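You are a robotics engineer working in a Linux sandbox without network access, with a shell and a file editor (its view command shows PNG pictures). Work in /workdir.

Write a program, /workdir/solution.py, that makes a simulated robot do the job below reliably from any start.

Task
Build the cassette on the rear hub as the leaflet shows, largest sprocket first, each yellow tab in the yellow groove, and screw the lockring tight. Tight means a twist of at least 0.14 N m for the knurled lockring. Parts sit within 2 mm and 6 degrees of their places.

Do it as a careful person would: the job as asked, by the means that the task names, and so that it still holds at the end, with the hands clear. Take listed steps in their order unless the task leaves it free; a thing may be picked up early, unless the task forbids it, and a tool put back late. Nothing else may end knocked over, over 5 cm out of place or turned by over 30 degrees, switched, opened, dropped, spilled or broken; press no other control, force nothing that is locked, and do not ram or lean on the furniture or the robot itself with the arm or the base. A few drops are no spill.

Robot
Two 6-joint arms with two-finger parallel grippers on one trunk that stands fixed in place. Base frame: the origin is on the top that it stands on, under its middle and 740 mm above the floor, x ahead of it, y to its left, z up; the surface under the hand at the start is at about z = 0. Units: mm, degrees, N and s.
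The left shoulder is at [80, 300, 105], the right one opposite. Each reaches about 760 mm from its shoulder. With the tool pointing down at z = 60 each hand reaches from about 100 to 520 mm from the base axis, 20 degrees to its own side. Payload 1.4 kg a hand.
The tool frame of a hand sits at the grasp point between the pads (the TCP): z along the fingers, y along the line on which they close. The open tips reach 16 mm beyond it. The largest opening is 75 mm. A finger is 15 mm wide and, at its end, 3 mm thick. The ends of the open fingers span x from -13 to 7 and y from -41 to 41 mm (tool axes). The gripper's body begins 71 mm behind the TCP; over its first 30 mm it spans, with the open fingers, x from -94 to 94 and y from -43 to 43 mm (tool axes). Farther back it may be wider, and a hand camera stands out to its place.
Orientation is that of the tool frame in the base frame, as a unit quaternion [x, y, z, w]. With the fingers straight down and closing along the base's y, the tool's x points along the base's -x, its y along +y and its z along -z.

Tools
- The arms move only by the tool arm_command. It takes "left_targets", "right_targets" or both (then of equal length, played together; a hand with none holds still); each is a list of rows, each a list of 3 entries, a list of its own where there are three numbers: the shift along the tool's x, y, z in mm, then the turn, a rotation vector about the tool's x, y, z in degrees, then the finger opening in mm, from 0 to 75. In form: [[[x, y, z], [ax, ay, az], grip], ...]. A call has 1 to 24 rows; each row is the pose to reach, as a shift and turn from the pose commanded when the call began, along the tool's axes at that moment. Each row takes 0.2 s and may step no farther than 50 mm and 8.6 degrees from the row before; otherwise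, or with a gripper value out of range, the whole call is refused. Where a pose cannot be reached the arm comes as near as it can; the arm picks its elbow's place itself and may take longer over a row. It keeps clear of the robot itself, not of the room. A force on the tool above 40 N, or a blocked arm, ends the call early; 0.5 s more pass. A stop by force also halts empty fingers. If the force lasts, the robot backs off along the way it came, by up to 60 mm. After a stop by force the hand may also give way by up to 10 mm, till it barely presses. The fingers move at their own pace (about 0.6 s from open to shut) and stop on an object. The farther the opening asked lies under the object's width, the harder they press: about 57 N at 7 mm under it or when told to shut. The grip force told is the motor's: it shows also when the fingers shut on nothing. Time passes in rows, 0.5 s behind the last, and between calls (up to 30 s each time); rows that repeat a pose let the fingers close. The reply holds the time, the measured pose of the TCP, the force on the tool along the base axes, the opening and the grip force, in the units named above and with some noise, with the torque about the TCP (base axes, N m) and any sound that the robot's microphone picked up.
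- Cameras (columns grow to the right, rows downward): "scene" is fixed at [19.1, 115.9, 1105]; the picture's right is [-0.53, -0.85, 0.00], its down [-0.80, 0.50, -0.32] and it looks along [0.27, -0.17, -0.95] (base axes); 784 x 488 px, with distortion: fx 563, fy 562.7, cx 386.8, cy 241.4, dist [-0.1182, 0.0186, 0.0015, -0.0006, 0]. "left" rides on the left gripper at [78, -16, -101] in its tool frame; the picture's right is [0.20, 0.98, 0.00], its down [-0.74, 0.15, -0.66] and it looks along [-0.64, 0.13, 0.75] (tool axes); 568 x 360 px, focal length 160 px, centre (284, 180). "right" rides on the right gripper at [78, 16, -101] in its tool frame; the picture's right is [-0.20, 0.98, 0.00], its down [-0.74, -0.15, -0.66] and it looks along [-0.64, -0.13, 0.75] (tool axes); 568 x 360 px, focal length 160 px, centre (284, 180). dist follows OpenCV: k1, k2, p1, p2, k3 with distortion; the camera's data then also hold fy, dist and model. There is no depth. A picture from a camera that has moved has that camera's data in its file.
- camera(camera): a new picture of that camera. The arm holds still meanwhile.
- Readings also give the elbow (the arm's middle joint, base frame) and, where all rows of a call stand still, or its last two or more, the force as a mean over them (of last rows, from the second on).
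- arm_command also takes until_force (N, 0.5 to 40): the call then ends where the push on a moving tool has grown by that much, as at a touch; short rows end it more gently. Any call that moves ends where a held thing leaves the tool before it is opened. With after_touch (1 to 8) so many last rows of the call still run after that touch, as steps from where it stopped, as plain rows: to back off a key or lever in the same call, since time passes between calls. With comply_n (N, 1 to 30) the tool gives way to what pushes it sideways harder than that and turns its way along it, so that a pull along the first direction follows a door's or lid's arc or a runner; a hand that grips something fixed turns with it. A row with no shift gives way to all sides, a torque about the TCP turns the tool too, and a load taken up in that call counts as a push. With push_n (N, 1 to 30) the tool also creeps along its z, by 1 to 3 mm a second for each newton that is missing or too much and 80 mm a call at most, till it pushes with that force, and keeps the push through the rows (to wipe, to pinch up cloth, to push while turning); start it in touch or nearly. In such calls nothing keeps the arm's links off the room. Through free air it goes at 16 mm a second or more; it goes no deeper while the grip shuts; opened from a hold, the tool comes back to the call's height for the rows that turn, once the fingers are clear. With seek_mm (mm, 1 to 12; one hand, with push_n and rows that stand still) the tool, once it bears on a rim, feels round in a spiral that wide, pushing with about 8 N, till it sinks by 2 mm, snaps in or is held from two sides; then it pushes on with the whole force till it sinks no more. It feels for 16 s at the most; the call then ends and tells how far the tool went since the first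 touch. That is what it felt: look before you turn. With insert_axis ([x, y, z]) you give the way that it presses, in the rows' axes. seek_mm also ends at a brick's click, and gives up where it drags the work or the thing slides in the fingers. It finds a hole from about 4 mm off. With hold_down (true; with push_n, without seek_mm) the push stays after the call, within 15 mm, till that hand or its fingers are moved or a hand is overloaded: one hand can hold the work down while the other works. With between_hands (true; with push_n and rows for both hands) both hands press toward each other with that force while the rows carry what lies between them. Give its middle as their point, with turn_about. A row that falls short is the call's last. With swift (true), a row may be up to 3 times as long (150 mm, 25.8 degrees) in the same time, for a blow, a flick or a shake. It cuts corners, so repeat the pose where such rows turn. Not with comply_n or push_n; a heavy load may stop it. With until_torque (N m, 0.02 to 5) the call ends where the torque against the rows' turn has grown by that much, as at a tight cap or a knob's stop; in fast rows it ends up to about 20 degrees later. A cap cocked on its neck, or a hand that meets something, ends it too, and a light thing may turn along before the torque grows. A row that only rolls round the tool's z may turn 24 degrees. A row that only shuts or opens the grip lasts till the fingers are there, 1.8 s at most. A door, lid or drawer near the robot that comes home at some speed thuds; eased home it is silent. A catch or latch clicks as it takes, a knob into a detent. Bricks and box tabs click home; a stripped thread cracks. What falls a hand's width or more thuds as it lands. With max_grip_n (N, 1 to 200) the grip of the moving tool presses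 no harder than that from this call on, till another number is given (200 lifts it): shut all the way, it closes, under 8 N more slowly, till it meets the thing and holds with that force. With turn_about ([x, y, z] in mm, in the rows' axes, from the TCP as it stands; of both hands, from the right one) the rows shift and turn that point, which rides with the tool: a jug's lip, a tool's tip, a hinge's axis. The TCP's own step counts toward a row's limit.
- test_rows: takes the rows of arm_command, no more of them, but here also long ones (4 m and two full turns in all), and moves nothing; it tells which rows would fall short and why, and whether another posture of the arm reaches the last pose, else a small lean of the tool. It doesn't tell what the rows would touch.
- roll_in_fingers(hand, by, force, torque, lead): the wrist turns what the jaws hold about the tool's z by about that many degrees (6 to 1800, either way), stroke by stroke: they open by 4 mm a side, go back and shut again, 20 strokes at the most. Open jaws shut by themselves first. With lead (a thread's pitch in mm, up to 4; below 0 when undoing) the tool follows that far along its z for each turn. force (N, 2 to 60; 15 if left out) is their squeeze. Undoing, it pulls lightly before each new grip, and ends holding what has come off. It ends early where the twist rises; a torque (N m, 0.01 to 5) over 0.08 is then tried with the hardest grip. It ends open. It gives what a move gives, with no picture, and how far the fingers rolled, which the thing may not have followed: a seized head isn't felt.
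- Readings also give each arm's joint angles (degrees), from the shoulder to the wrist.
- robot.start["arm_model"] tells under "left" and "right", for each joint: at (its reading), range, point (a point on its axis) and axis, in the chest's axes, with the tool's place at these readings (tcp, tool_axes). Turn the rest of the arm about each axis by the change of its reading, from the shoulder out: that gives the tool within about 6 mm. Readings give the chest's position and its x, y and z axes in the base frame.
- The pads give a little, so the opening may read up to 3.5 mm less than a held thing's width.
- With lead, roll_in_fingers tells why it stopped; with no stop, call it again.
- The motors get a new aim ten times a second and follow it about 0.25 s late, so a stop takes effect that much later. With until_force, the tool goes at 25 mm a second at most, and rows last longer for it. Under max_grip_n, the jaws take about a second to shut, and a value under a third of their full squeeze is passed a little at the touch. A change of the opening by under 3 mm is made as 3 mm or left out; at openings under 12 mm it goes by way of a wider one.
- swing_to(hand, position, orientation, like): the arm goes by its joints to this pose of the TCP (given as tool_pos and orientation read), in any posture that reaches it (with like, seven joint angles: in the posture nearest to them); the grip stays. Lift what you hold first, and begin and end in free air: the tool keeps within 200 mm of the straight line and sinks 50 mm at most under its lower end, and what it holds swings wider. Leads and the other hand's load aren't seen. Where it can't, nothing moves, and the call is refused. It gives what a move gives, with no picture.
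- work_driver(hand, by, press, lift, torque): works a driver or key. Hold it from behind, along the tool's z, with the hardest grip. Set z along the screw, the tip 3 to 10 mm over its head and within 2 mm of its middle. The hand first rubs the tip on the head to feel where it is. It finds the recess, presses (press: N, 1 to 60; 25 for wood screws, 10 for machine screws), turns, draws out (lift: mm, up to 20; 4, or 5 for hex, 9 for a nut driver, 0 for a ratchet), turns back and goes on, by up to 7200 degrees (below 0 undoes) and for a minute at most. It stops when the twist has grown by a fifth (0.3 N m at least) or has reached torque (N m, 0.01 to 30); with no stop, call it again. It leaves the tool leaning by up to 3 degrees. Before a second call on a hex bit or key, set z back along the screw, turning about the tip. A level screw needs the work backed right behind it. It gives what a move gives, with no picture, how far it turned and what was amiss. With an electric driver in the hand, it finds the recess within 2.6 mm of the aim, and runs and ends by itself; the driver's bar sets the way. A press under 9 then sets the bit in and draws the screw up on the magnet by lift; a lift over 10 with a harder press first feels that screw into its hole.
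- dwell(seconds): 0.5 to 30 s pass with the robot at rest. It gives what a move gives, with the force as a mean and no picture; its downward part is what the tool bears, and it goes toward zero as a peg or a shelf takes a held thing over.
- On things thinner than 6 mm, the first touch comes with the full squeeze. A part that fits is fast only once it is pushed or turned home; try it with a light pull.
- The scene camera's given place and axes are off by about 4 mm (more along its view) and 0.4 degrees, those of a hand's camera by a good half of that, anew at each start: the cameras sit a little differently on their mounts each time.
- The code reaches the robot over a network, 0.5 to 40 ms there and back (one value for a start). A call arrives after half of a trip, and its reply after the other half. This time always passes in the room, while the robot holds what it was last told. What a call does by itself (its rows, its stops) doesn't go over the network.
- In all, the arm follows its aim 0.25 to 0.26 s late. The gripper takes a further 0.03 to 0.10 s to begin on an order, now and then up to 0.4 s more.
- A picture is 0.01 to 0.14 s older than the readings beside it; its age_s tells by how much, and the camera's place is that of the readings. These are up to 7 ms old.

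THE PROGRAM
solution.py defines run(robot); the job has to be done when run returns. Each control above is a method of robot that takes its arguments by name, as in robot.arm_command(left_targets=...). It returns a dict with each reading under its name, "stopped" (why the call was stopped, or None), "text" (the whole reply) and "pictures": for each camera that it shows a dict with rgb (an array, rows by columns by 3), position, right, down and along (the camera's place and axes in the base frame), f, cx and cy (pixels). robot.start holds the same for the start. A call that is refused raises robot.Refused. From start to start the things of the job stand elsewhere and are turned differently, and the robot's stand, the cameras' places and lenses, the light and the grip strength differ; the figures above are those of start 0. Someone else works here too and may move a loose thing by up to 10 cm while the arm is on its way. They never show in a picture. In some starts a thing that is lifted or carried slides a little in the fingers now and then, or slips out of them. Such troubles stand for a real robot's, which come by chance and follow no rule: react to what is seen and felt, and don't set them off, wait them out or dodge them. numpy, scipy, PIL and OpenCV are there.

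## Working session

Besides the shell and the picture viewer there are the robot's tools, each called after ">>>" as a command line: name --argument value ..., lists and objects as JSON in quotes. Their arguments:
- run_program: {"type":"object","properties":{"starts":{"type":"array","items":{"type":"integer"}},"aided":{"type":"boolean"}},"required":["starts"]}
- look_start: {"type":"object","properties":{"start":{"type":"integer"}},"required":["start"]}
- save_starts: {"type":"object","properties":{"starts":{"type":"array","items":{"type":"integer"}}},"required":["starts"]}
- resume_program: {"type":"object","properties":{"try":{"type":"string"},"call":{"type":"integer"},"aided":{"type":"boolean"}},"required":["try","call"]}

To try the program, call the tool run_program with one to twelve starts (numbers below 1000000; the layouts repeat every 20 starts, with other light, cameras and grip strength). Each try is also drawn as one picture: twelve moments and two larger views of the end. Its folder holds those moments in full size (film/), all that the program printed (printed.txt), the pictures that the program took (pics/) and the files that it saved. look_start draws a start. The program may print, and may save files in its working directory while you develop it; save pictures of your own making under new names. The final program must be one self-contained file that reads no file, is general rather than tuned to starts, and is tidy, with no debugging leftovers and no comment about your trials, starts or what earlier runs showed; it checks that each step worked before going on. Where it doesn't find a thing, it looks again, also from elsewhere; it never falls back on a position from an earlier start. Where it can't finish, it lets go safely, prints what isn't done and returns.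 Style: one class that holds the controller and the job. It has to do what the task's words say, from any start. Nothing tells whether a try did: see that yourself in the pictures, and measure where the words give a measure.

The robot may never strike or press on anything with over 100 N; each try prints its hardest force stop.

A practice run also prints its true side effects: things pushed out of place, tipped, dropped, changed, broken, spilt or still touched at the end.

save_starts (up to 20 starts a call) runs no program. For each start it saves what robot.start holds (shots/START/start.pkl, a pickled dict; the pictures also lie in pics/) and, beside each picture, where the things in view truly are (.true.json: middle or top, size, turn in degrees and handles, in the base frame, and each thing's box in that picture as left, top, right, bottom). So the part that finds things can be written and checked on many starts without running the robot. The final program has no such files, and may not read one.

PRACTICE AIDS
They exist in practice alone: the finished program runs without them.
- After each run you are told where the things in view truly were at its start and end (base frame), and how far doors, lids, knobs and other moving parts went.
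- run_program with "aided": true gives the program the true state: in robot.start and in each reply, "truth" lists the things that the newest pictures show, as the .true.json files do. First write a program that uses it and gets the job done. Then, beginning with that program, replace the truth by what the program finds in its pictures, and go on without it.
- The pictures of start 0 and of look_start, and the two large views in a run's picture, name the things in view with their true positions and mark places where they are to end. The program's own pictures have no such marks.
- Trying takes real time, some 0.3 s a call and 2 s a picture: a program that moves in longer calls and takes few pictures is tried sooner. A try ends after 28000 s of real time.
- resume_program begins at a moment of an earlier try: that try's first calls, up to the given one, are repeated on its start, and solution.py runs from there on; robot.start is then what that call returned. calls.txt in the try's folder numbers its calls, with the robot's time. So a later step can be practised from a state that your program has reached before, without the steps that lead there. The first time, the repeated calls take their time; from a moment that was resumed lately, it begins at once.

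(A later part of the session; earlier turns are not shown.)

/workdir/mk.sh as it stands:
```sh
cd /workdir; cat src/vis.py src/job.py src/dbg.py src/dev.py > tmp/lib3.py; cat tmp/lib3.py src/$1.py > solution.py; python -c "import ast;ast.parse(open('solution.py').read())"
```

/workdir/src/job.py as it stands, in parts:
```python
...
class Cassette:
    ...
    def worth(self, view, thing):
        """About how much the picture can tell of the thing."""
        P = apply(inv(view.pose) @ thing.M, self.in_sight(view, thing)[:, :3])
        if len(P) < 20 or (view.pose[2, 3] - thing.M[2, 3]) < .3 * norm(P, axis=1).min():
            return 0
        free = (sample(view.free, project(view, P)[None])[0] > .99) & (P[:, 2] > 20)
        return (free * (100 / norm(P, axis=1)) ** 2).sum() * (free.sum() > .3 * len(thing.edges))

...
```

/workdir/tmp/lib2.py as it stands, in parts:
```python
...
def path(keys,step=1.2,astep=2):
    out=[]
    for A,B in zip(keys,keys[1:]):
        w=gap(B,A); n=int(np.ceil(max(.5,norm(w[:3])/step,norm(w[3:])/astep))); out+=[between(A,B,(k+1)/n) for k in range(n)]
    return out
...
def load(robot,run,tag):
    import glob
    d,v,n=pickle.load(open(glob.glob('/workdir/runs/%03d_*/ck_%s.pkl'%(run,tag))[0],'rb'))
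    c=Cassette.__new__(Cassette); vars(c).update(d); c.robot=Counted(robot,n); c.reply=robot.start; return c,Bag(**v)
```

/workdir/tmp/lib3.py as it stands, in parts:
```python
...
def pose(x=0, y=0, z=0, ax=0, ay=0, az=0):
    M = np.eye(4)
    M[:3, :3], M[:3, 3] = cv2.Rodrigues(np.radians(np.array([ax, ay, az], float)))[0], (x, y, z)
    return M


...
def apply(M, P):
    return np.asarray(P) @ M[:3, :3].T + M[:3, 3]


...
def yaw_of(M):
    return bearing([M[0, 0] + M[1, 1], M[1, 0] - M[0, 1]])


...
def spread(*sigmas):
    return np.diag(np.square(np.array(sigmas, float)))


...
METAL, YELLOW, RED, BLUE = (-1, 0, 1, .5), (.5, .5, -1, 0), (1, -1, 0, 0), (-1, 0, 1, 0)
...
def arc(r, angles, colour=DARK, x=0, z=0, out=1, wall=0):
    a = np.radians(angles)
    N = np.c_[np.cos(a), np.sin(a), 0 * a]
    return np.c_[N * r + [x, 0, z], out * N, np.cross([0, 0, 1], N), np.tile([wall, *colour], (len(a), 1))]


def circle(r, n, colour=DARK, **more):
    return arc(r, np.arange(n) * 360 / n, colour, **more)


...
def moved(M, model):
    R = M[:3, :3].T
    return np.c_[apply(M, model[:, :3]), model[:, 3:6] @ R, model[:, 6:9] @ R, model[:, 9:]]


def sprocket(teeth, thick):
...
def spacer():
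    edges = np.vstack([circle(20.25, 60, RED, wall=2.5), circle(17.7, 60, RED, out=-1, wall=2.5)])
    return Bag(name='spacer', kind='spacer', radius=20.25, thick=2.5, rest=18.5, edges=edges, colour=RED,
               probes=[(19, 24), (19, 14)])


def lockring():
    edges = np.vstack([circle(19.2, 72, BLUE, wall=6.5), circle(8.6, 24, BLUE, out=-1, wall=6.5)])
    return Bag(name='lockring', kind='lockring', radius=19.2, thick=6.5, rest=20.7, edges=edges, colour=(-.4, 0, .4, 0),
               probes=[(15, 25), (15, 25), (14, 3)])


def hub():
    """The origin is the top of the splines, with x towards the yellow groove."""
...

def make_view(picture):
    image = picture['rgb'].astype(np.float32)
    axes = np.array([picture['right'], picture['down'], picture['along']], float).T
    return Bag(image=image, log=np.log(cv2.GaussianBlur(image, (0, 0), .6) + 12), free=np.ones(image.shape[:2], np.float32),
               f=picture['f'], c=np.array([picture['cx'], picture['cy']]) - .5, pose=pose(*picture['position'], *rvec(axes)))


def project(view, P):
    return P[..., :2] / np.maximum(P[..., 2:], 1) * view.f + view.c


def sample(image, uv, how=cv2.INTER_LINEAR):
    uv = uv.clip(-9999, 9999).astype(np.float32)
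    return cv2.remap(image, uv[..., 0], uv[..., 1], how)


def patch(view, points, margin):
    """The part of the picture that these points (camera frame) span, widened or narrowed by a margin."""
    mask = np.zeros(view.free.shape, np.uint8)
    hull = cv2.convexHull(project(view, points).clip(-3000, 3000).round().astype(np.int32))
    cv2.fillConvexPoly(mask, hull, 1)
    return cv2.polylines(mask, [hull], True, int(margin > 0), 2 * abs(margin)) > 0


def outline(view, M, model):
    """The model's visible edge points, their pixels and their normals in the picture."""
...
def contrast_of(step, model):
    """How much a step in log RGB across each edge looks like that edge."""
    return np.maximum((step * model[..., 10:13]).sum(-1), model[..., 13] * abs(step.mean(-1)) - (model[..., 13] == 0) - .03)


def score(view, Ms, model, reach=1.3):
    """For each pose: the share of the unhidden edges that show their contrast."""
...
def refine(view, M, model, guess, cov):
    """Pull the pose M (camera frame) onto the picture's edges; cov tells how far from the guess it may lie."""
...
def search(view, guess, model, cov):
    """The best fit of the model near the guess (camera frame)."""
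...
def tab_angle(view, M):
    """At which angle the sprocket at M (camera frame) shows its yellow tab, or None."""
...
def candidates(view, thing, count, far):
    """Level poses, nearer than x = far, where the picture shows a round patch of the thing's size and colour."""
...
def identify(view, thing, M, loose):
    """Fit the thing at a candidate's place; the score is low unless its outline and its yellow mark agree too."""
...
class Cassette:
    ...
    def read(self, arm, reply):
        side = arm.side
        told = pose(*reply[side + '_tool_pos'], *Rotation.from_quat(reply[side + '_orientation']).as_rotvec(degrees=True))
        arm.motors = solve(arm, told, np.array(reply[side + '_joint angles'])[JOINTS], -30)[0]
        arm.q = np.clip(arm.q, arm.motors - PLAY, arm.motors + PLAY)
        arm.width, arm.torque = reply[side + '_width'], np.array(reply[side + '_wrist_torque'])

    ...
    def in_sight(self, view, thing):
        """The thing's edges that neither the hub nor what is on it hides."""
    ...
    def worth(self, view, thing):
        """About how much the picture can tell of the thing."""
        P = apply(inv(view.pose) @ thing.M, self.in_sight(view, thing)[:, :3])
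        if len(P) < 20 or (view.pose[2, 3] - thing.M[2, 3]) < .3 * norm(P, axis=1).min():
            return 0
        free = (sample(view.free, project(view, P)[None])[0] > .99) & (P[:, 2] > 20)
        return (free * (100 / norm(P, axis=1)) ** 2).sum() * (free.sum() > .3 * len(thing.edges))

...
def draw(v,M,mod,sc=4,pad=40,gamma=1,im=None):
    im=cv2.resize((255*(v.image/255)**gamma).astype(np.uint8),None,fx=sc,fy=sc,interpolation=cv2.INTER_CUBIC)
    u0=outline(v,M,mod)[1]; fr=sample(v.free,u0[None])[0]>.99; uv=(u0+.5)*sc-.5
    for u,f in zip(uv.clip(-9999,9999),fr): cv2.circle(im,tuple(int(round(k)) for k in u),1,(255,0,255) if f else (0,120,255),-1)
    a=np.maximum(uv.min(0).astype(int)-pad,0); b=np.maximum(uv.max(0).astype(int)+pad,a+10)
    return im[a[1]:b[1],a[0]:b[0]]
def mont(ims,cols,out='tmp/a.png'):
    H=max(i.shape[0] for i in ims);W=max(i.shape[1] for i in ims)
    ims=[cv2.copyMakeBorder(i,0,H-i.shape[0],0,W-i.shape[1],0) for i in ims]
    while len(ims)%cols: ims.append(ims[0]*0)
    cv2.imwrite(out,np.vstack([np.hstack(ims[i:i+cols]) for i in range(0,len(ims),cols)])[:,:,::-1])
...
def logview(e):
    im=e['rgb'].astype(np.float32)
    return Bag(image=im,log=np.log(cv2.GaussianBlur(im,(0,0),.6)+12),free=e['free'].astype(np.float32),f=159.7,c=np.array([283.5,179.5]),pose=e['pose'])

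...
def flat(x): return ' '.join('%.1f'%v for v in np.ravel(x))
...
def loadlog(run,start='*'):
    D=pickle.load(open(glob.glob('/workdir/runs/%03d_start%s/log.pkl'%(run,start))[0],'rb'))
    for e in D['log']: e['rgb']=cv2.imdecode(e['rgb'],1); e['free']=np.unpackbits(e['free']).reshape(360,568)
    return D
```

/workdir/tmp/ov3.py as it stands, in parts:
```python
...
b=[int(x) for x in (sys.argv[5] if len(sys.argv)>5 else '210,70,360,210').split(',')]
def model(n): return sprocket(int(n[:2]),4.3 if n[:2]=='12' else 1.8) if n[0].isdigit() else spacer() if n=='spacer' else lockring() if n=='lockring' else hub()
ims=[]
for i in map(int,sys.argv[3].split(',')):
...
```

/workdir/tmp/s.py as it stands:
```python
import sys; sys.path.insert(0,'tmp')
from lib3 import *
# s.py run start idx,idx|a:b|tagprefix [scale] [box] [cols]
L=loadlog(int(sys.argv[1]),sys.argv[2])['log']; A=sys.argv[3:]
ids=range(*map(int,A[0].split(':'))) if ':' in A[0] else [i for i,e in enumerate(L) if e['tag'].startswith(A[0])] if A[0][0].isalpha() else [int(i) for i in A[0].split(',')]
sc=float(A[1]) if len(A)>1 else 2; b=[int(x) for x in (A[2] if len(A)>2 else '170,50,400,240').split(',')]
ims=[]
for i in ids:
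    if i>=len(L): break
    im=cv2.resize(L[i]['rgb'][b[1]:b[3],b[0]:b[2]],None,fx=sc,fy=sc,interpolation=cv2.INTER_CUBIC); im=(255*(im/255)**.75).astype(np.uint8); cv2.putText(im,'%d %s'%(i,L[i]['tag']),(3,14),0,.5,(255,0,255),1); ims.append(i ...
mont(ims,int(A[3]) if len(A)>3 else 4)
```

View /workdir/tmp/a.png

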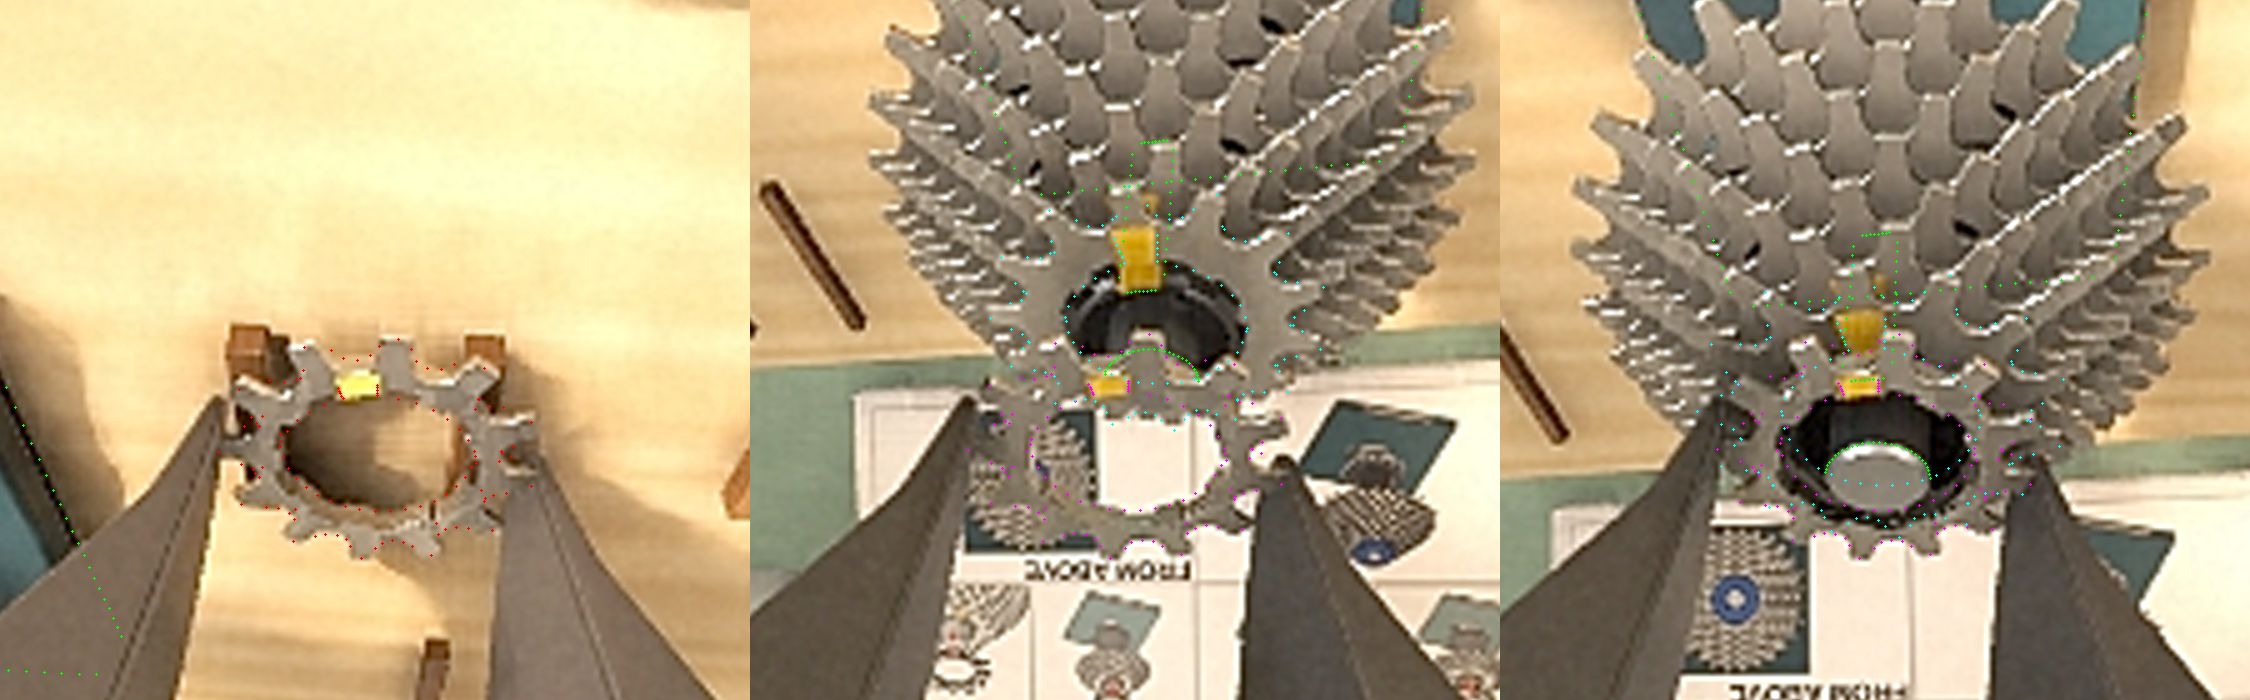

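```bash
cd /workdir && python - <<'E'
import sys; sys.path.insert(0,'tmp')
from lib3 import *
L=loadlog(43,1)['log']
for i,e in enumerate(L):
    if i<13 or i>28: print(i,e['n'],e['side'][0],flat(e['pose'][:3,3]),[n[:2] for n,M in e['things'] if M is None])
t=sprocket(26,1.8)
for i,e in enumerate(L):
    if not(i<13 or i>28) or e['side']=='left': continue
    v=logview(e); v.found=[1]
    for M in candidates(v,t,3,460):
        if norm(M[:2,3]-[428,-348])<40:
            f=identify(v,t,M,1); f3=identify(v,t,M,3); print(i,flat(M[:2,3]),'%.2f %.2f'%(f.score,f3.score),'%.2f'%score(v,f.M[None],t.edges)[0],tab_angle(v,f.M),flat((v.pose@f.M)[:3,3]),yaw_of(v.pose@f.M))
E
python tmp/s.py 43 1 1,2,5,6,29,30,32,34 1 0,0,568,300 4
```

```text
0 4 r 220.1 -165.3 287.7 ['hu', '28', 'sp', '26', 'sp', '24', 'sp', '22', 'sp', '20', 'sp', '18', 'sp', '16', 'sp', '14', '12', 'lo']
1 8 l 221.0 163.7 288.0 ['hu', '28', 'sp', '26', 'sp', '24', 'sp', '22', 'sp', '20', 'sp', '18', 'sp', '16', 'sp', '14', '12', 'lo']
2 12 r 177.5 -278.8 195.9 ['28', 'sp', '26', 'sp', '24', 'sp', '22', 'sp', '20', 'sp', '18', 'sp', '16', 'sp', '14', '12', 'lo']
3 15 r 170.9 -199.2 288.5 ['28', '26', '24', '22', '20', 'sp', '18', 'sp', '16', 'sp', '14', '12']
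4 19 l 176.5 150.5 291.6 ['28', '26', '24', '22', '20', 'sp', '18', 'sp', '16', 'sp', '14', '12']
5 22 l 177.9 239.6 200.2 ['28', '26', '24', '22', '20', '18', '14', '12']
6 26 r 288.4 -277.1 194.9 ['28', '26', '24', '22', '18', '14', '12']
7 29 r 270.7 -182.8 284.5 ['28', '26', '24', '22', '14', '12']
8 33 l 269.2 136.7 284.3 ['28', '26', '24', '22', '14', '12']
9 36 l 285.9 228.2 199.4 ['28', '26', '22', '14']
10 40 r 232.4 -86.3 279.1 ['28', '26', '22', '14']
11 43 r 310.2 -223.5 196.0 ['28', '26', '22', '14']
12 47 l 308.5 173.5 198.8 ['28', '26', '22', '14']
29 112 r 233.1 -88.7 278.7 ['28', '26', '22', 'sp', '14']
30 115 r 313.7 -222.8 196.4 ['28', '26', '22', 'sp', '14']
31 119 l 310.2 172.8 200.3 ['28', '26', '22', 'sp', '14']
32 123 r 316.8 -306.7 192.0 ['28', '26', '22', 'sp', '14']
33 127 l 310.5 258.0 200.4 ['28', '26', '22', 'sp', '14']
34 131 r 219.5 -229.4 198.4 ['28', '26', '22', 'sp', '14']
35 135 l 222.5 181.4 197.1 ['28', '26', '22', 'sp', '14']
36 139 r 227.1 -305.5 194.8 ['28', '26', '22', 'sp', '14']
37 143 l 219.8 261.3 199.0 ['28', '26', '22', 'sp', '14']
6 424.0 -347.1 0.43 0.43 0.62 0.0 428.3 -348.4 16.6 165.85353252820389
11 430.0 -347.5 0.48 0.48 0.67 0.0 432.1 -348.0 17.7 166.65853377877437
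30 430.0 -348.3 0.48 0.48 0.68 0.0 432.1 -348.8 18.1 166.6609704331265
32 428.5 -348.2 0.45 0.45 0.64 0.0 431.9 -349.3 15.8 166.48453470952964
34 428.5 -347.4 0.37 0.37 0.57 2.0 431.2 -348.0 18.5 167.31979767672263
```

View /workdir/tmp/a.png

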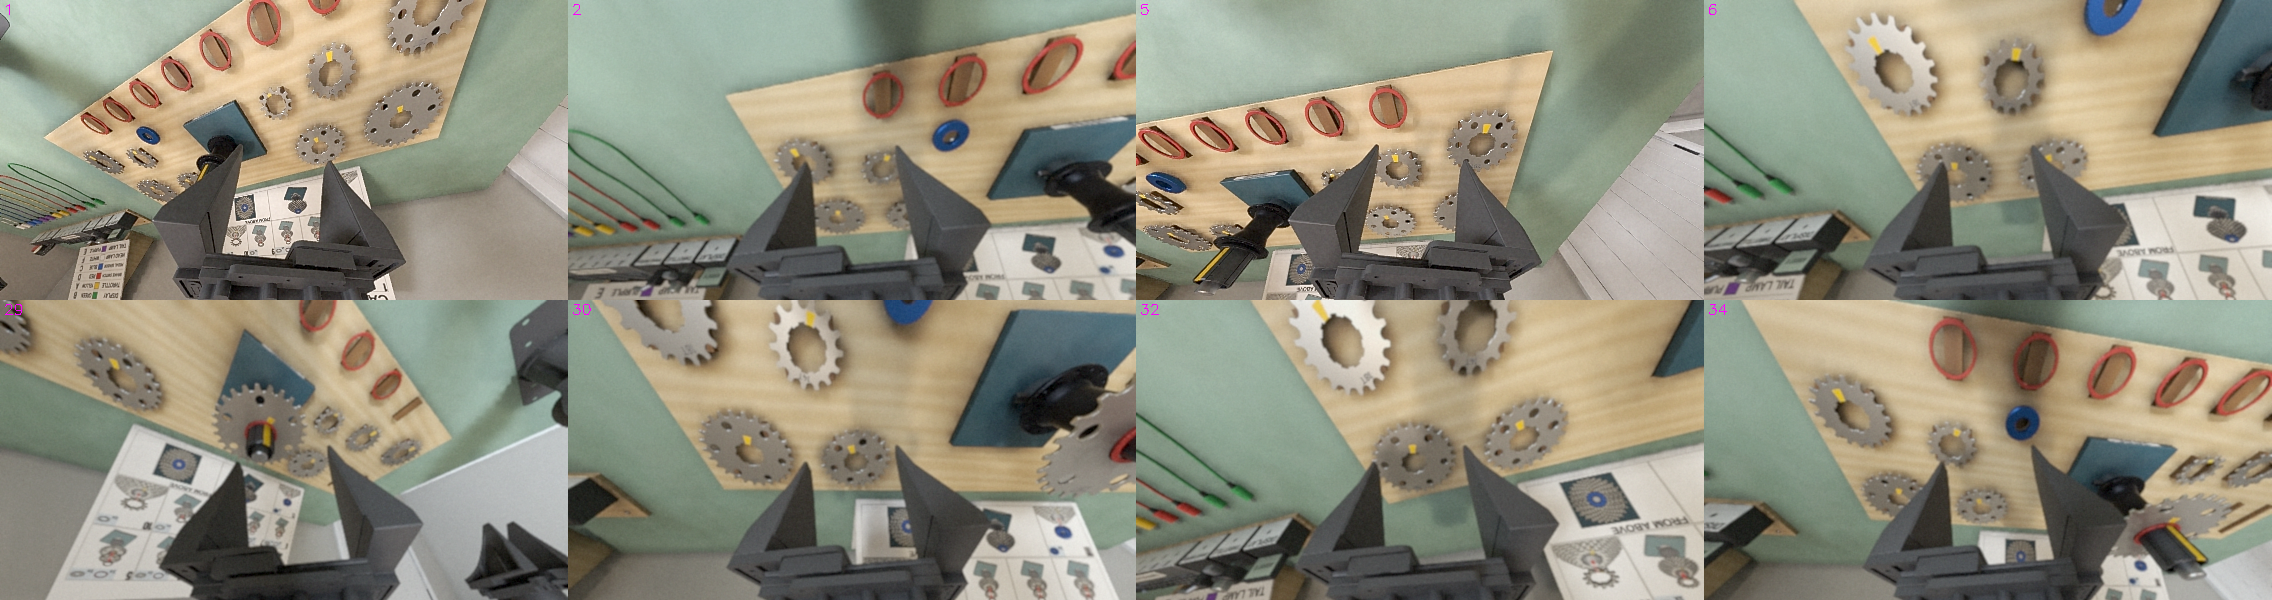

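```bash
cd /workdir && ls shots | tr '\n' ' '; cat > tmp/bl.py <<'E'
import sys; sys.path.insert(0,'tmp')
from lib3 import *
def blur_of(rgb):
    grey=rgb.astype(np.float32).mean(2)
    fine,coarse=(np.hypot(*np.gradient(cv2.GaussianBlur(grey,(0,0),s))) for s in (.5,1.5))
    top=(coarse>np.percentile(coarse,97))&(coarse>=cv2.dilate(coarse,np.ones((3,3)))*.97)
    r=np.median(cv2.dilate(fine,np.ones((2,2)))[top]/coarse[top])
    flat_=coarse<np.percentile(coarse,30)
    return r,np.median(abs(grey-cv2.GaussianBlur(grey,(0,0),1.5))[flat_]),np.median(grey)
if __name__=='__main__':
  for d in sorted(glob.glob('shots/*/start.pkl'),key=lambda d:int(d.split('/')[1])):
    S=pickle.load(open(d,'rb')); print(d.split('/')[1],*['%.2f n%.1f m%d;'%blur_of(S['pictures'][k]['rgb']) for k in ('left','right')],end=' | ')
  L=loadlog(43,1)['log']; print()
  for i in (0,1,2,5,6,29,30,32,34): print(L[i]['side'][0],'%.2f n%.1f m%d;'%blur_of(L[i]['rgb']),end=' ')
E
python tmp/bl.py
```

```text
0 1 10 11 12 13 14 15 16 17 18 19 2 3 4 5 6 7 8 9 0 1.90 n1.3 m112; 2.00 n0.4 m102; | 1 2.34 n1.3 m125; 1.59 n1.0 m113; | 2 2.48 n1.1 m106; 1.58 n0.5 m119; | 3 2.06 n0.9 m85; 1.70 n1.2 m84; | 4 2.36 n1.2 m159; 2.25 n0.9 m146; | 5 2.15 n1.0 m132; 2.01 n1.2 m123; | 6 2.08 n1.4 m159; 1.68 n1.4 m122; | 7 2.17 n0.6 m127; 2.07 n1.3 m112; | 8 1.71 n0.5 m151; 1.90 n0.5 m102; | 9 2.18 n1.2 m128; 2.11 n0.8 m112; | 10 1.64 n0.8 m126; 2.27 n0.8 m119; | 11 2.03 n0.7 m142; 1.75 n1.3 m120; | 12 1.59 n1.0 m162; 2.11 n0.7 m128; | 13 1.76 n0.4 m124; 1.76 n1.3 m112; | 14 1.60 n0.7 m147; 2.22 n0.7 m131; | 15 2.35 n1.1 m104; 2.15 n0.6 m87; | 16 2.03 n1.0 m103; 2.07 n0.6 m80; | 17 1.66 n0.4 m127; 1.56 n0.7 m149; | 18 2.04 n1.3 m128; 2.06 n1.4 m90; | 19 2.03 n0.5 m127; 2.26 n0.6 m117; | 
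r 1.62 n1.0 m119; l 2.40 n1.2 m124; r 1.62 n1.0 m119; l 2.40 n1.2 m129; r 1.60 n1.0 m123; r 1.62 n1.0 m108; r 1.61 n1.0 m102; r 1.60 n1.0 m118; r 1.62 n1.0 m110; 
```

```bash
cd /workdir && cat > tmp/bl2.py <<'E'
import sys; sys.path.insert(0,'tmp')
from lib3 import *
from bl import blur_of
L=loadlog(43,1)['log']
TR={28:(425,285),26:(428,-348),24:(435,140),22:(438,-210),20:(285,300),18:(295,-365),16:(310,185),14:(320,-258),12:(320,92)}
mods={n:sprocket(n,4.3 if n==12 else 1.8) for n in TR}
for i in (6,30,34,7,12):
  for a in (0,1,2):
    e=dict(L[i]); im=e['rgb'].astype(np.float32); e['rgb']=(im+a*(im-cv2.GaussianBlur(im,(0,0),1.3))).clip(0,255); v=logview(e); out=[]
    for n,xy in TR.items():
        Ms=[M for M in candidates(v,mods[n],3,470) if norm(M[:2,3]-xy)<15]
        if not Ms: continue
        out.append('%d: %.2f (%s)'%(n,identify(v,mods[n],Ms[0],1).score,' '.join('%.2f'%identify(v,mods[m],Ms[0],1).score for m in (n-2,n+2) if m in mods)))
    print(i,a,'r%.2f'%blur_of(e['rgb'])[0],*out)
E
time python tmp/bl2.py
```

```text
6 0 r1.60 26: 0.43 (0.00 0.29) 22: 0.00 (0.00 0.00) 18: 0.74 (0.34 0.31) 14: 0.50 (0.30 0.16)
6 1 r1.80 26: 0.60 (0.30 0.42) 22: 0.00 (0.00 0.00) 18: 0.88 (0.34 0.22) 14: 0.68 (0.36 0.20)
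6 2 r1.95 26: 0.76 (0.00 0.50) 22: 0.00 (0.00 0.00) 18: 0.94 (0.35 0.29) 14: 0.78 (0.41 0.26)
30 0 r1.61 26: 0.48 (0.20 0.30) 22: 0.40 (0.16 0.24) 18: 0.00 (0.00 0.00) 14: 0.70 (0.43 0.25)
30 1 r1.81 26: 0.67 (0.33 0.42) 22: 0.56 (0.27 0.31) 18: 0.00 (0.00 0.00) 14: 0.83 (0.46 0.20)
30 2 r1.96 26: 0.82 (0.00 0.52) 22: 0.69 (0.39 0.38) 18: 0.00 (0.00 0.00) 14: 0.90 (0.48 0.25)
34 0 r1.62 26: 0.37 (0.13 0.26) 18: 0.60 (0.28 0.24) 14: 0.46 (0.09 0.20)
34 1 r1.84 26: 0.53 (0.26 0.34) 18: 0.76 (0.42 0.35) 14: 0.63 (0.12 0.28)
34 2 r1.99 26: 0.68 (0.37 0.47) 18: 0.85 (0.46 0.42) 14: 0.77 (0.17 0.37)
7 0 r1.63 22: 0.40 (0.17 0.25) 14: 0.00 (0.00 0.00)
7 1 r1.84 22: 0.56 (0.22 0.34) 14: 0.00 (0.00 0.00)
7 2 r2.00 22: 0.71 (0.36 0.43) 14: 0.00 (0.00 0.00)
12 0 r2.37 28: 0.76 (0.32) 24: 0.79 (0.23 0.37) 16: 0.00 (0.00 0.00) 12: 0.84 (0.27)
12 1 r2.83 28: 0.95 (0.46) 24: 0.95 (0.38 0.49) 16: 0.00 (0.00 0.00) 12: 0.90 (0.00)
12 2 r3.02 28: 0.99 (0.52) 24: 0.98 (0.46 0.56) 16: 0.00 (0.00 0.00) 12: 0.96 (0.45)
real	0m11.293s
user	0m10.997s
sys	0m0.695s
```

```bash
cd /workdir && python - <<'E'
s=open('src/vis.py').read()
s=s.replace('''def make_view(picture):
    image = picture['rgb'].astype(np.float32)
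''','''def sharpened(image):
    """The picture with the edges of a blurred camera steepened to those of a sharp one."""
    detail = image - cv2.GaussianBlur(image, (0, 0), 1.3)
    for amount in np.arange(0, 3, .4):
        sharp = (image + amount * detail).clip(0, 255)
        fine, coarse = (np.hypot(*np.gradient(cv2.GaussianBlur(sharp.mean(2), (0, 0), s))) for s in (.5, 1.5))
        edges = (coarse > np.percentile(coarse, 97)) & (coarse >= .97 * cv2.dilate(coarse, np.ones((3, 3))))
        if np.median(cv2.dilate(fine, np.ones((2, 2)))[edges] / coarse[edges]) > 2.1:
            break
    return sharp


def make_view(picture):
    image = sharpened(picture['rgb'].astype(np.float32))
''')
open('src/vis.py','w').write(s)
s=open('src/dbg.py').read()
s=s.replace("    im=e['rgb'].astype(np.float32)\n","    im=sharpened(e['rgb'].astype(np.float32))\n")
s+='''def model(n): return sprocket(int(n[:2]),4.3 if n[:2]=='12' else 1.8) if n[0].isdigit() else spacer() if n=='spacer' else lockring() if n=='lockring' else hub()
'''
open('src/dbg.py','w').write(s)
E
sh mk.sh y2; cat > tmp/st.py <<'E'
import sys; sys.path.insert(0,'tmp')
from lib3 import *
L=loadlog(int(sys.argv[1]),sys.argv[2])['log']
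for i in map(int,sys.argv[3].split(',')):
    e=L[i]; v=logview(e); c=Cassette.__new__(Cassette); c.hub=hub(); c.hub.M=H=e['things'][0][1]; c.stack=[]
    if e['held']:
        t=model(e['held']); M=inv(e['mount'])@e['hold']
        rim,bore=(apply(M,circle(r,24,z=-t.thick/2)[:,:3]) for r in (t.radius+1,16)); v.free[patch(v,rim,2)&~patch(v,bore,-1)]=0
    for n,seat in e['stack']: t=model(n); t.seat=seat; t.M=H@pose(z=seat); c.stack.append(t)
    out=[]
    for t in c.stack:
        w=c.worth(v,t)
        if w<3: continue
        g=inv(v.pose)@t.M; f=search(v,g,c.in_sight(v,t),spread(2,2,2,.3,.3,1.2)); out.append('%s w%d %.2f (%s)'%(t.name[:2],w,f.score,flat(f.step[[0,1,2,5]])))
    print(i,e['held'] and e['held'][:2],*out)
E
python tmp/st.py 43 4 24,31,32,40,47,48,63,68,84,92,99,100,115,118,125,126,132,133,134,139,140,141,142
```

```text
24 None 28 w65 0.90 (0.2 -0.7 0.6 0.0) sp w19 0.96 (0.0 -0.6 -0.2 -0.0)
31 26
32 None 26 w70 0.70 (0.4 0.7 0.3 0.1)
40 None 26 w62 0.70 (0.4 -0.6 1.1 0.2) sp w19 0.97 (0.3 -0.2 0.2 0.0)
47 24
48 None 24 w70 0.68 (0.1 -1.1 0.6 0.3)
63 22
68 None 22 w64 0.72 (0.0 0.4 0.0 0.1)
84 None 20 w63 0.68 (0.0 -0.4 0.3 0.6)
92 None 20 w57 0.66 (0.2 0.1 0.1 -0.0) sp w21 1.00 (0.4 -0.1 0.3 -0.0)
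99 18
100 None 18 w40 0.70 (0.1 0.5 0.0 0.0)
115 16
118 None 16 w41 0.61 (-0.2 0.2 -0.1 -0.1)
125 sp 16 w33 0.66 (0.1 0.1 -0.5 -0.5)
126 None 16 w36 0.58 (0.1 0.1 -0.2 -0.1) sp w30 0.88 (0.0 -0.1 -0.5 0.0)
132 14 16 w32 0.71 (-1.2 -0.4 1.6 -0.2)
133 14
134 None 14 w35 0.68 (-0.2 -0.4 -0.3 -0.2)
139 12 14 w31 0.85 (-0.7 0.6 -1.0 0.2)
140 12
141 12
142 None 12 w49 0.71 (-3.1 0.6 3.2 0.8)
```

```bash
cd /workdir && sed -i 's/(free.sum() > .3 \* len(thing.edges))/(free.sum() > (25 if thing in self.stack else .3 * len(thing.edges)))/' src/job.py && sh mk.sh y2 && python tmp/st.py 43 4 31,47,63,84,99,115,125,132,133,139,140,141
```

```text
31 26 28 w36 0.71 (-0.3 0.2 -0.3 -0.3)
47 24 28 w13 0.98 (-0.4 -1.2 0.1 0.1) 26 w34 0.78 (-0.4 -1.4 0.6 0.5)
63 22 28 w13 0.74 (-0.5 0.1 -0.6 -0.3) 26 w13 0.59 (0.7 4.7 -3.5 0.8) 24 w30 0.57 (-0.3 0.1 0.1 -0.3)
84 None 28 w11 0.96 (-0.1 -1.0 0.2 0.2) 26 w12 0.75 (-0.2 -5.6 -2.7 0.6) 24 w11 0.46 (-0.1 -0.3 0.1 0.5) 22 w11 0.49 (-0.7 4.4 3.0 0.8) 20 w63 0.68 (0.0 -0.4 0.3 0.6)
99 18 28 w14 0.70 (-0.3 0.3 -0.8 0.0) 26 w14 0.65 (0.5 5.1 -3.6 0.4) 24 w14 0.33 (-3.1 -0.5 2.1 -0.3) 22 w16 0.56 (-0.9 -4.2 2.7 -0.3) 20 w27 0.63 (-0.2 0.6 -0.3 -0.1)
115 16 28 w15 0.82 (-0.2 -0.2 -0.2 -0.1) 26 w15 0.52 (3.6 2.7 -0.1 1.3) 24 w15 0.56 (-0.1 -0.4 0.5 0.5) 22 w17 0.54 (0.1 -0.0 0.7 0.4) 20 w17 0.56 (0.4 -0.0 0.7 0.2) 18 w21 0.51 (-0.2 0.2 0.2 -0.0)
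125 sp 28 w14 0.63 (0.2 0.2 0.1 -0.1) 26 w14 0.50 (1.7 4.7 -2.8 1.0) 24 w14 0.40 (2.6 4.5 -1.3 1.4) 22 w14 0.37 (0.3 0.3 0.2 -0.4) 20 w13 0.40 (0.7 0.4 0.3 -0.2) 18 w15 0.53 (0.5 0.4 0.5 -0.2) 16 w33 0.66 (0.1 0.1 -0.5 -0.5)
132 14 28 w21 0.84 (-1.3 -0.3 1.4 -0.6) 26 w24 0.72 (3.0 1.5 -1.8 4.1) 24 w25 0.69 (-1.7 -0.5 1.5 -0.5) 22 w24 0.78 (-0.7 -0.6 2.2 -0.1) 20 w23 0.74 (-1.3 -0.4 1.7 -0.2) 18 w23 0.73 (-1.2 -0.2 1.8 -0.5) 16 w32 0.71 (-1.2 -0.4 1.6 -0.2)
133 14 28 w16 0.81 (-0.1 -0.4 -0.4 -0.1) 26 w15 0.60 (0.4 -0.4 0.0 -0.1) 24 w18 0.69 (0.4 -0.3 0.3 -0.2) 22 w20 0.54 (2.2 3.4 -2.4 0.7) 20 w19 0.61 (-0.1 0.2 -0.4 -0.4) 18 w20 0.67 (0.1 -0.0 -0.3 -0.3)
139 12 28 w13 0.87 (-0.5 0.5 -1.1 -0.3) 26 w13 0.62 (3.1 -2.8 -2.8 -2.7) 24 w15 0.63 (0.2 0.2 0.5 0.3) 22 w15 0.63 (0.1 0.2 0.4 0.4) 20 w16 0.57 (-0.2 0.3 -0.1 0.5) 18 w17 0.60 (-0.4 0.6 -0.4 0.1) 16 w16 0.65 (0.1 0.4 -0.1 0.4) 14 w31 0.85 (-0.7 0.6 -1.0 0.2)
140 12 28 w18 0.87 (-0.5 0.2 -0.7 -0.2) 26 w19 0.78 (3.4 -2.6 -3.5 -3.7) 24 w20 0.70 (-0.0 0.1 0.2 0.1) 22 w21 0.62 (-0.6 0.5 -0.5 0.1) 20 w21 0.68 (-0.1 0.3 -0.1 0.1) 18 w19 0.74 (-0.3 0.4 -0.4 -0.0) 16 w19 0.45 (-2.2 -1.1 2.6 -0.3) 14 w13 0.67 (0.5 0.6 0.7 0.1)
141 12 28 w15 0.87 (-0.5 0.2 -1.1 -0.3) 26 w15 0.54 (3.1 2.8 -2.9 2.7) 24 w15 0.51 (-0.4 0.3 -0.3 0.0) 22 w15 0.56 (-0.1 0.3 0.5 0.2) 20 w17 0.56 (-0.4 0.3 -0.1 0.3) 18 w17 0.64 (-0.1 0.1 0.2 0.5) 16 w18 0.62 (-0.3 0.4 -0.5 0.3) 14 w17 0.48 (-0.2 0.3 -0.5 0.1)
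```

```bash
cd /workdir && python - <<'E'
import sys; sys.path.insert(0,'tmp')
from lib3 import *
ims=[]
for run,st,ids in ((43,'4',(135,136,137,142)),(43,'1',(12,9)),(43,'3',range(3,9)),(43,'6',range(3,9))):
    L=loadlog(run,st)['log']
    for i in ids:
        e=L[i]; v=logview(e); t=model('12'); M=[M for n,M in e['things'] if n[:2]=='12'][0]
        if M is None and i==142: M=e['things'][0][1]@pose(-1.7,.8,4.3)
        if M is None: continue
        g=inv(v.pose)@M; u=project(v,g[:3,3])
        if g[2,3]>200 or not(30<u[0]<540 and 25<u[1]<200): continue
        ray=np.r_[inv(g)[:3,3],0,0,0]; f=search(v,g,t.edges,spread(1,1,1,.3,.3,1)+.03**2*np.outer(ray,ray))
        print(run,st,i,'dist %.0f'%norm(ray),'score %.2f swell %.2f'%(f.score,f.swell),'ray step %.1f'%(f.step[:3]@ray[:3]/norm(ray)),'sd %.1f'%np.sqrt(ray@f.cov@ray/(ray@ray)))
        sc=int(8*g[2,3]/110); ims.append(draw(v,f.M,t.edges,sc,30,.8))
mont(ims[:6],3)
E
```

```text
43 4 135 dist 177 score 0.82 swell -0.45 ray step 0.7 sd 1.2
43 4 136 dist 144 score 0.78 swell -0.45 ray step 0.4 sd 1.0
43 4 137 dist 139 score 0.78 swell -0.37 ray step -0.6 sd 1.1
43 4 142 dist 151 score 0.71 swell -0.22 ray step -0.1 sd 1.2
43 1 12 dist 196 score 0.90 swell -0.46 ray step 1.2 sd 1.0
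43 1 9 dist 226 score 0.78 swell -0.30 ray step 0.9 sd 1.4
43 3 8 dist 254 score 0.88 swell -0.49 ray step 1.5 sd 1.8
43 6 7 dist 265 score 0.99 swell -0.17 ray step 2.6 sd 1.5
43 6 8 dist 311 score 0.82 swell 0.12 ray step -4.4 sd 2.8
```

View /workdir/tmp/a.png

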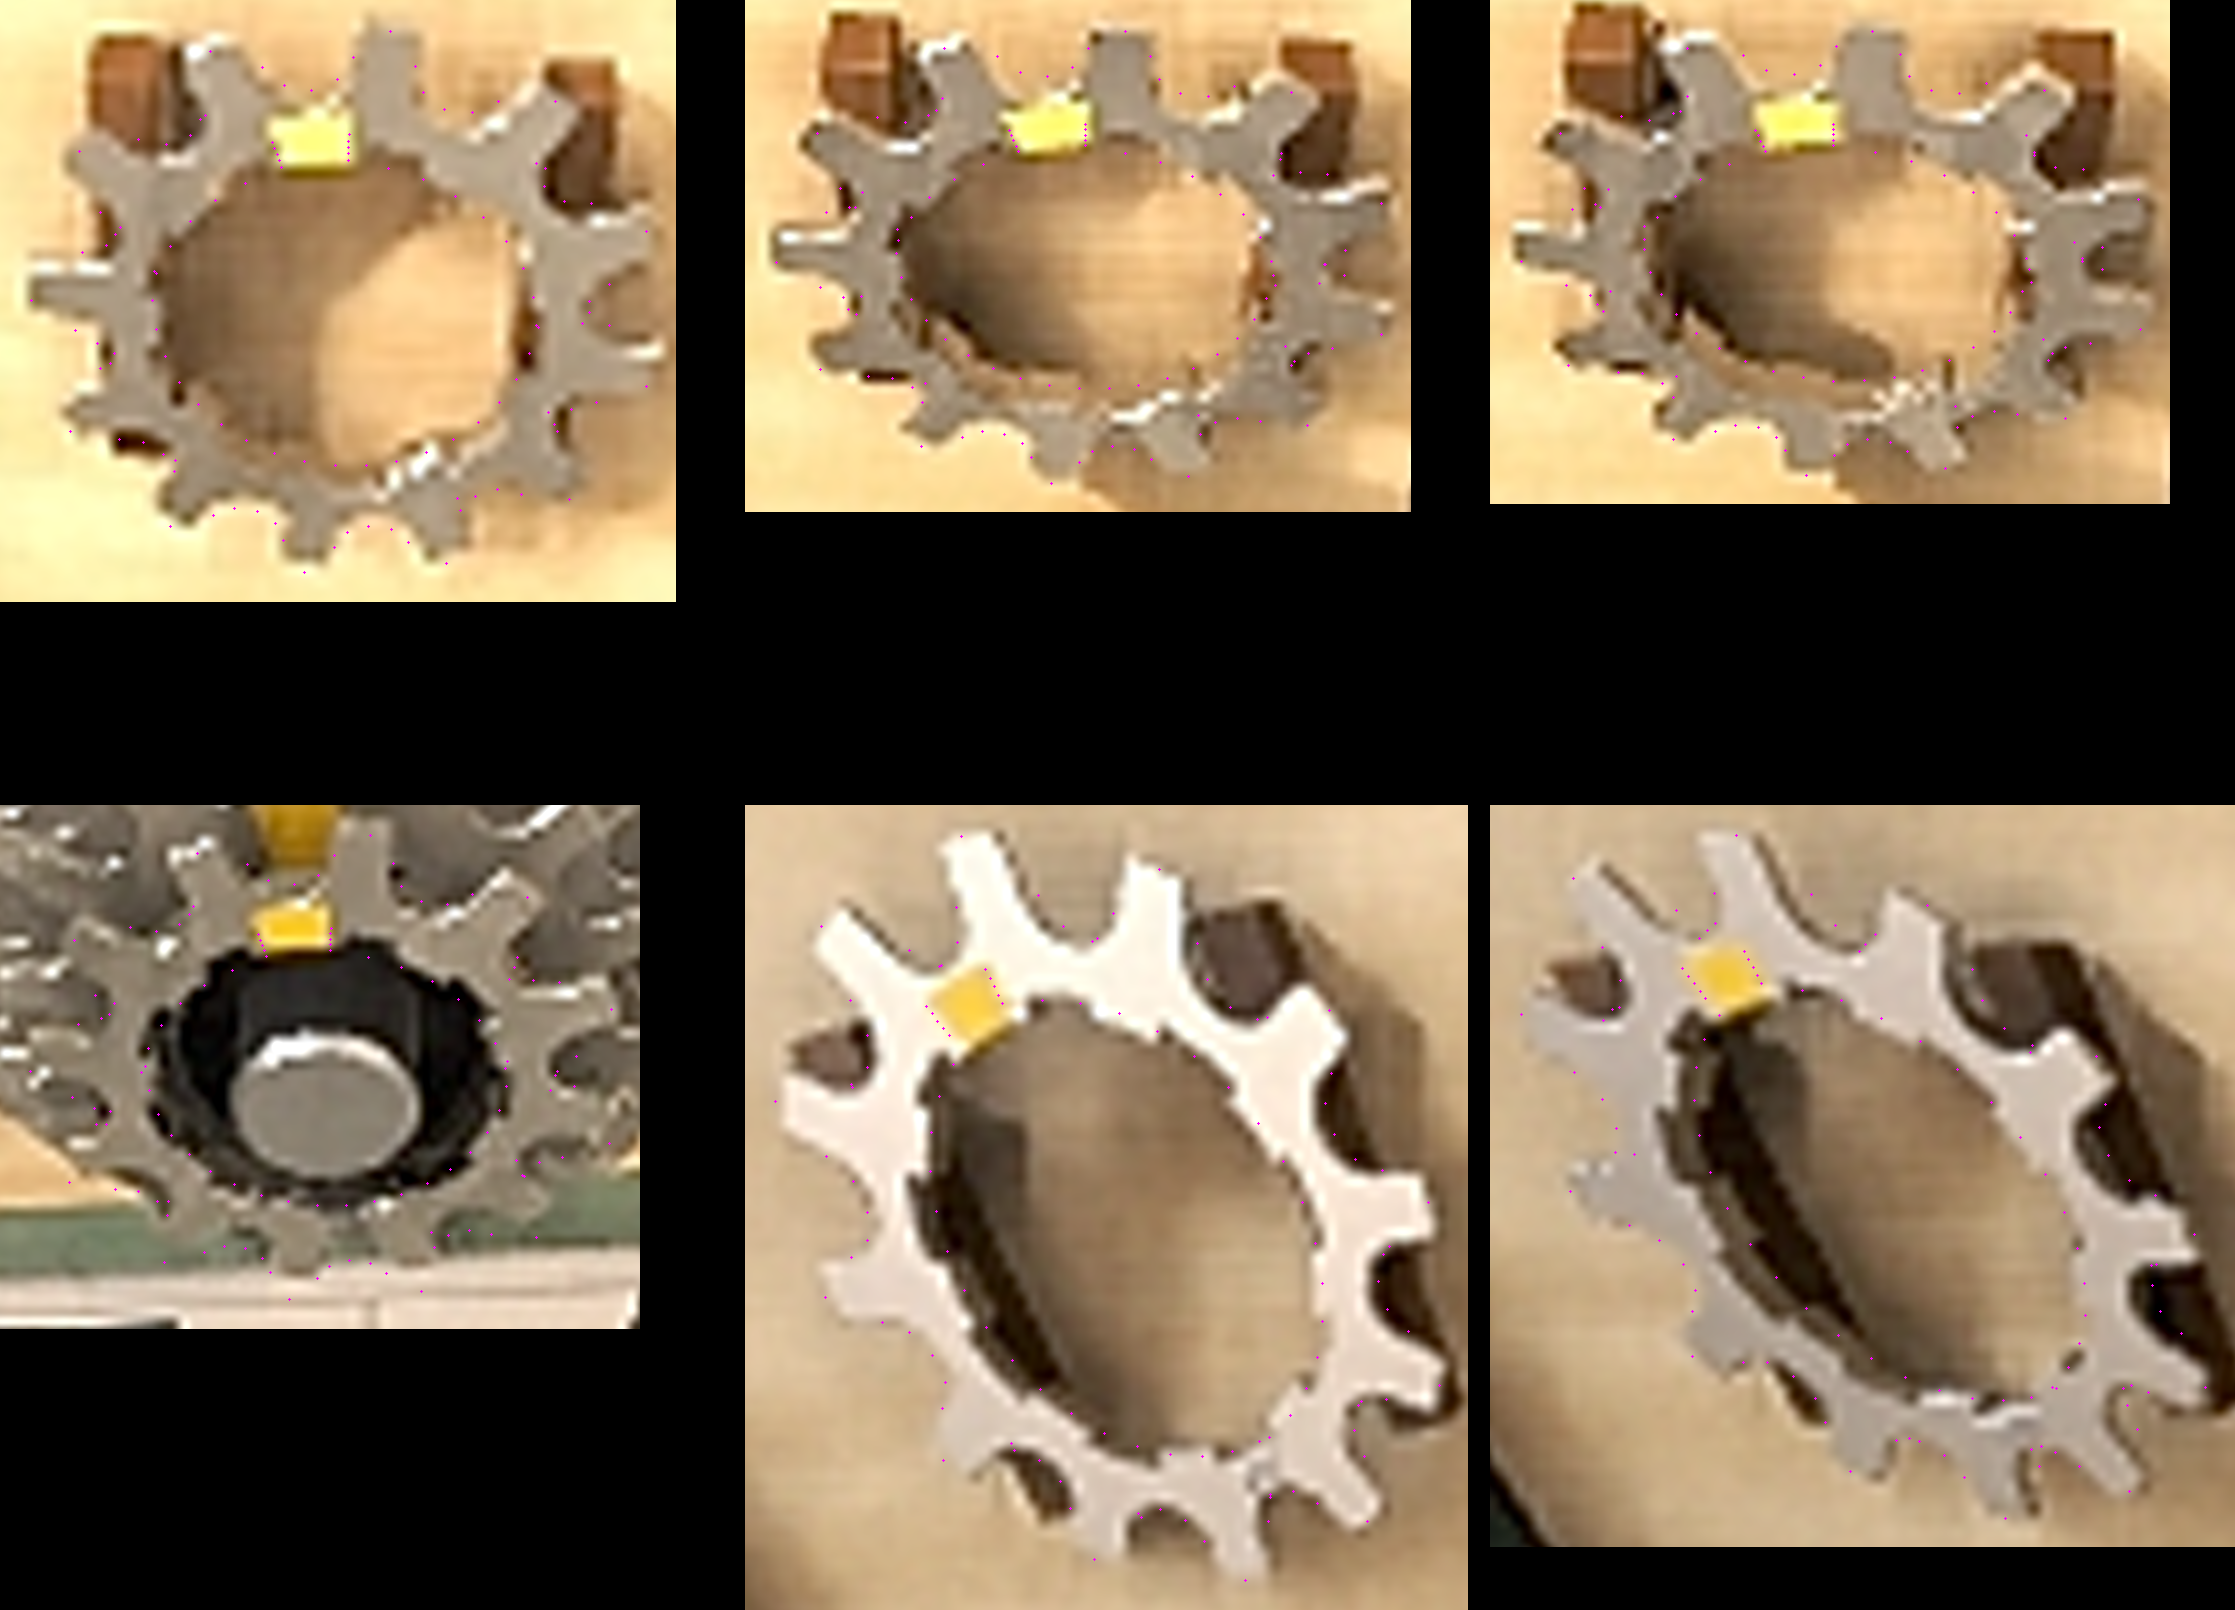

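```bash
cd /workdir && cat > tmp/res.py <<'E'
import sys; sys.path.insert(0,'tmp')
from lib3 import *
# residual (mm, outward +) per edge group, from close views of lying sprockets
def groups(teeth):
    pitch=6.4/np.sin(np.pi/teeth); G={}
    for nm,an in (('n0',[180]),('n1',[148,212]),('n2',[115,245])):
        G[nm]=np.vstack([moved(pose(az=90+k*360/teeth),arc(4,an,METAL,x=pitch,out=-1,wall=1.8)) for k in range(teeth)])
    G['tip']=moved(pose(az=90+180/teeth),circle(pitch+2.3,teeth,METAL,wall=1.8))
    G['bt']=arc(16.1,np.add.outer(np.arange(40,321,40),[-4,4]).ravel(),METAL,out=-1,wall=1.8)
    G['bg']=arc(17.4,np.add.outer(np.arange(60,301,40),[-4,4]).ravel(),METAL,out=-1,wall=1.8)
    if teeth>=20: G['hole']=np.vstack([moved(pose(az=a),circle(5.2,10,METAL,x=pitch-13.3,out=-1,wall=1.8)) for a in range(30,360,60)])
    return G
R={}
for run,st in ((43,'4'),(43,'1'),(43,'3'),(43,'6'),(38,'2'),(42,'5')):
    L=loadlog(run,st)['log']
    for e in L:
        v=None
        for n,f in e['fits']:
            if not n[0].isdigit() or f['score']<.6 or norm(f['M'][:3,3])>200: continue
            v=v or logview(e); G=groups(int(n[:2])); mod=np.vstack(list(G.values())); g=f['M']; ray=np.r_[inv(g)[:3,3],0,0,0]
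            ff=refine(v,g,mod,g,spread(1,1,1,.3,.3,1)+.02**2*np.outer(ray,ray))
            R.setdefault((n[:2],'sw'),[]).append(ff.swell); R.setdefault((n[:2],'ray'),[]).append(ff.step[:3]@ray[:3]/norm(ray))
            for k,m in G.items():
                P,uv,nn=outline(v,ff.M,m); s=np.arange(-2.5,2.51,.25); al=uv[:,None]+s[None,:,None]*nn[:,None]
                col=sample(v.image,al,cv2.INTER_CUBIC); sl=norm(col[:,2:]-col[:,:-2],axis=2); tone=sample(v.log,al); c=contrast_of(tone[:,5]-tone[:,-6],m)
                ok=(sample(v.free,al).min(1)>.99)&(c>.15); w=np.maximum(sl-.6*sl.max(1)[:,None],0); d=(w@s[1:-1])/(w.sum(1)+1e-9)
                px=((project(v,apply(ff.M,P+m[:,3:6]*.1))-uv)*nn).sum(1)*10; wall=P[:,2]<-1
                for t,mm in (('',~wall),('W',wall)): R.setdefault((n[:2],k+t),[]).extend((d/px)[ok&mm&(px>.5)])
for n in ('28','26','24','22','20','18','16','14','12'): print(n,len(R.get((n,'sw'),[])),*['%s %.2f'%(k,np.median(x)) for (m,k),x in R.items() if m==n and len(x)>1])
E
python tmp/res.py
```

```text
28 28 sw -0.55 ray -0.06 n0 -0.42 n0W -0.45 n1 -0.60 n1W -0.46 n2 -0.57 n2W -0.50 tip -0.58 tipW -0.23 bt -0.45 btW -0.21 bg -0.61 bgW -0.41 hole -0.54 holeW -0.72
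26 12 sw -0.28 ray 0.12 n0 -0.39 n0W -0.27 n1 -0.38 n1W -0.25 n2 -0.35 n2W -0.29 tip -0.40 tipW -0.16 bt -0.19 btW -0.11 bg -0.33 bgW -0.36 hole -0.30 holeW -0.45
24 8 sw -0.51 ray -0.09 n0 -0.61 n0W -0.45 n1 -0.58 n1W -0.50 n2 -0.55 n2W -0.37 tip -0.68 tipW -0.27 bt -0.47 btW -0.21 bg -0.52 bgW -0.49 hole -0.60 holeW -0.73
22 8 sw -0.35 ray 0.18 n0 -0.59 n0W -0.35 n1 -0.49 n1W -0.32 n2 -0.49 n2W -0.34 tip -0.42 tipW -0.16 bt -0.23 btW -0.12 bg -0.38 bgW -0.42 hole -0.39 holeW -0.50
20 22 sw -0.34 ray -0.01 n0 -0.40 n0W -0.42 n1 -0.38 n1W -0.36 n2 -0.34 n2W -0.34 tip -0.20 tipW -0.12 bt -0.27 btW -0.38 bg -0.35 bgW -0.41 hole 0.33 holeW 0.02
18 10 sw -0.19 ray -0.12 n0 -0.27 n0W -0.27 n1 -0.27 n1W -0.20 n2 -0.21 n2W -0.24 tip -0.16 tipW -0.04 bt -0.13 btW -0.13 bg -0.25 bgW -0.31
16 18 sw -0.21 ray -0.30 n0 -0.31 n0W -0.30 n1 -0.28 n1W -0.33 n2 -0.17 n2W -0.31 tip 0.02 tipW -0.04 bt -0.20 btW -0.21 bg -0.28 bgW -0.35
14 18 sw -0.15 ray -0.18 n0 -0.12 n0W -0.31 n1 -0.10 n1W -0.15 n2 -0.08 n2W -0.08 tip -0.02 tipW 0.04 bt -0.04 btW -0.06 bg -0.23 bgW -0.18
12 14 sw -0.29 ray -0.06 n0 -0.34 n0W -0.41 n1 -0.34 n1W -0.36 n2 -0.19 n2W -0.27 tip -0.19 tipW -0.01 bt -0.24 btW -0.28 bg -0.36 bgW -0.40
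```

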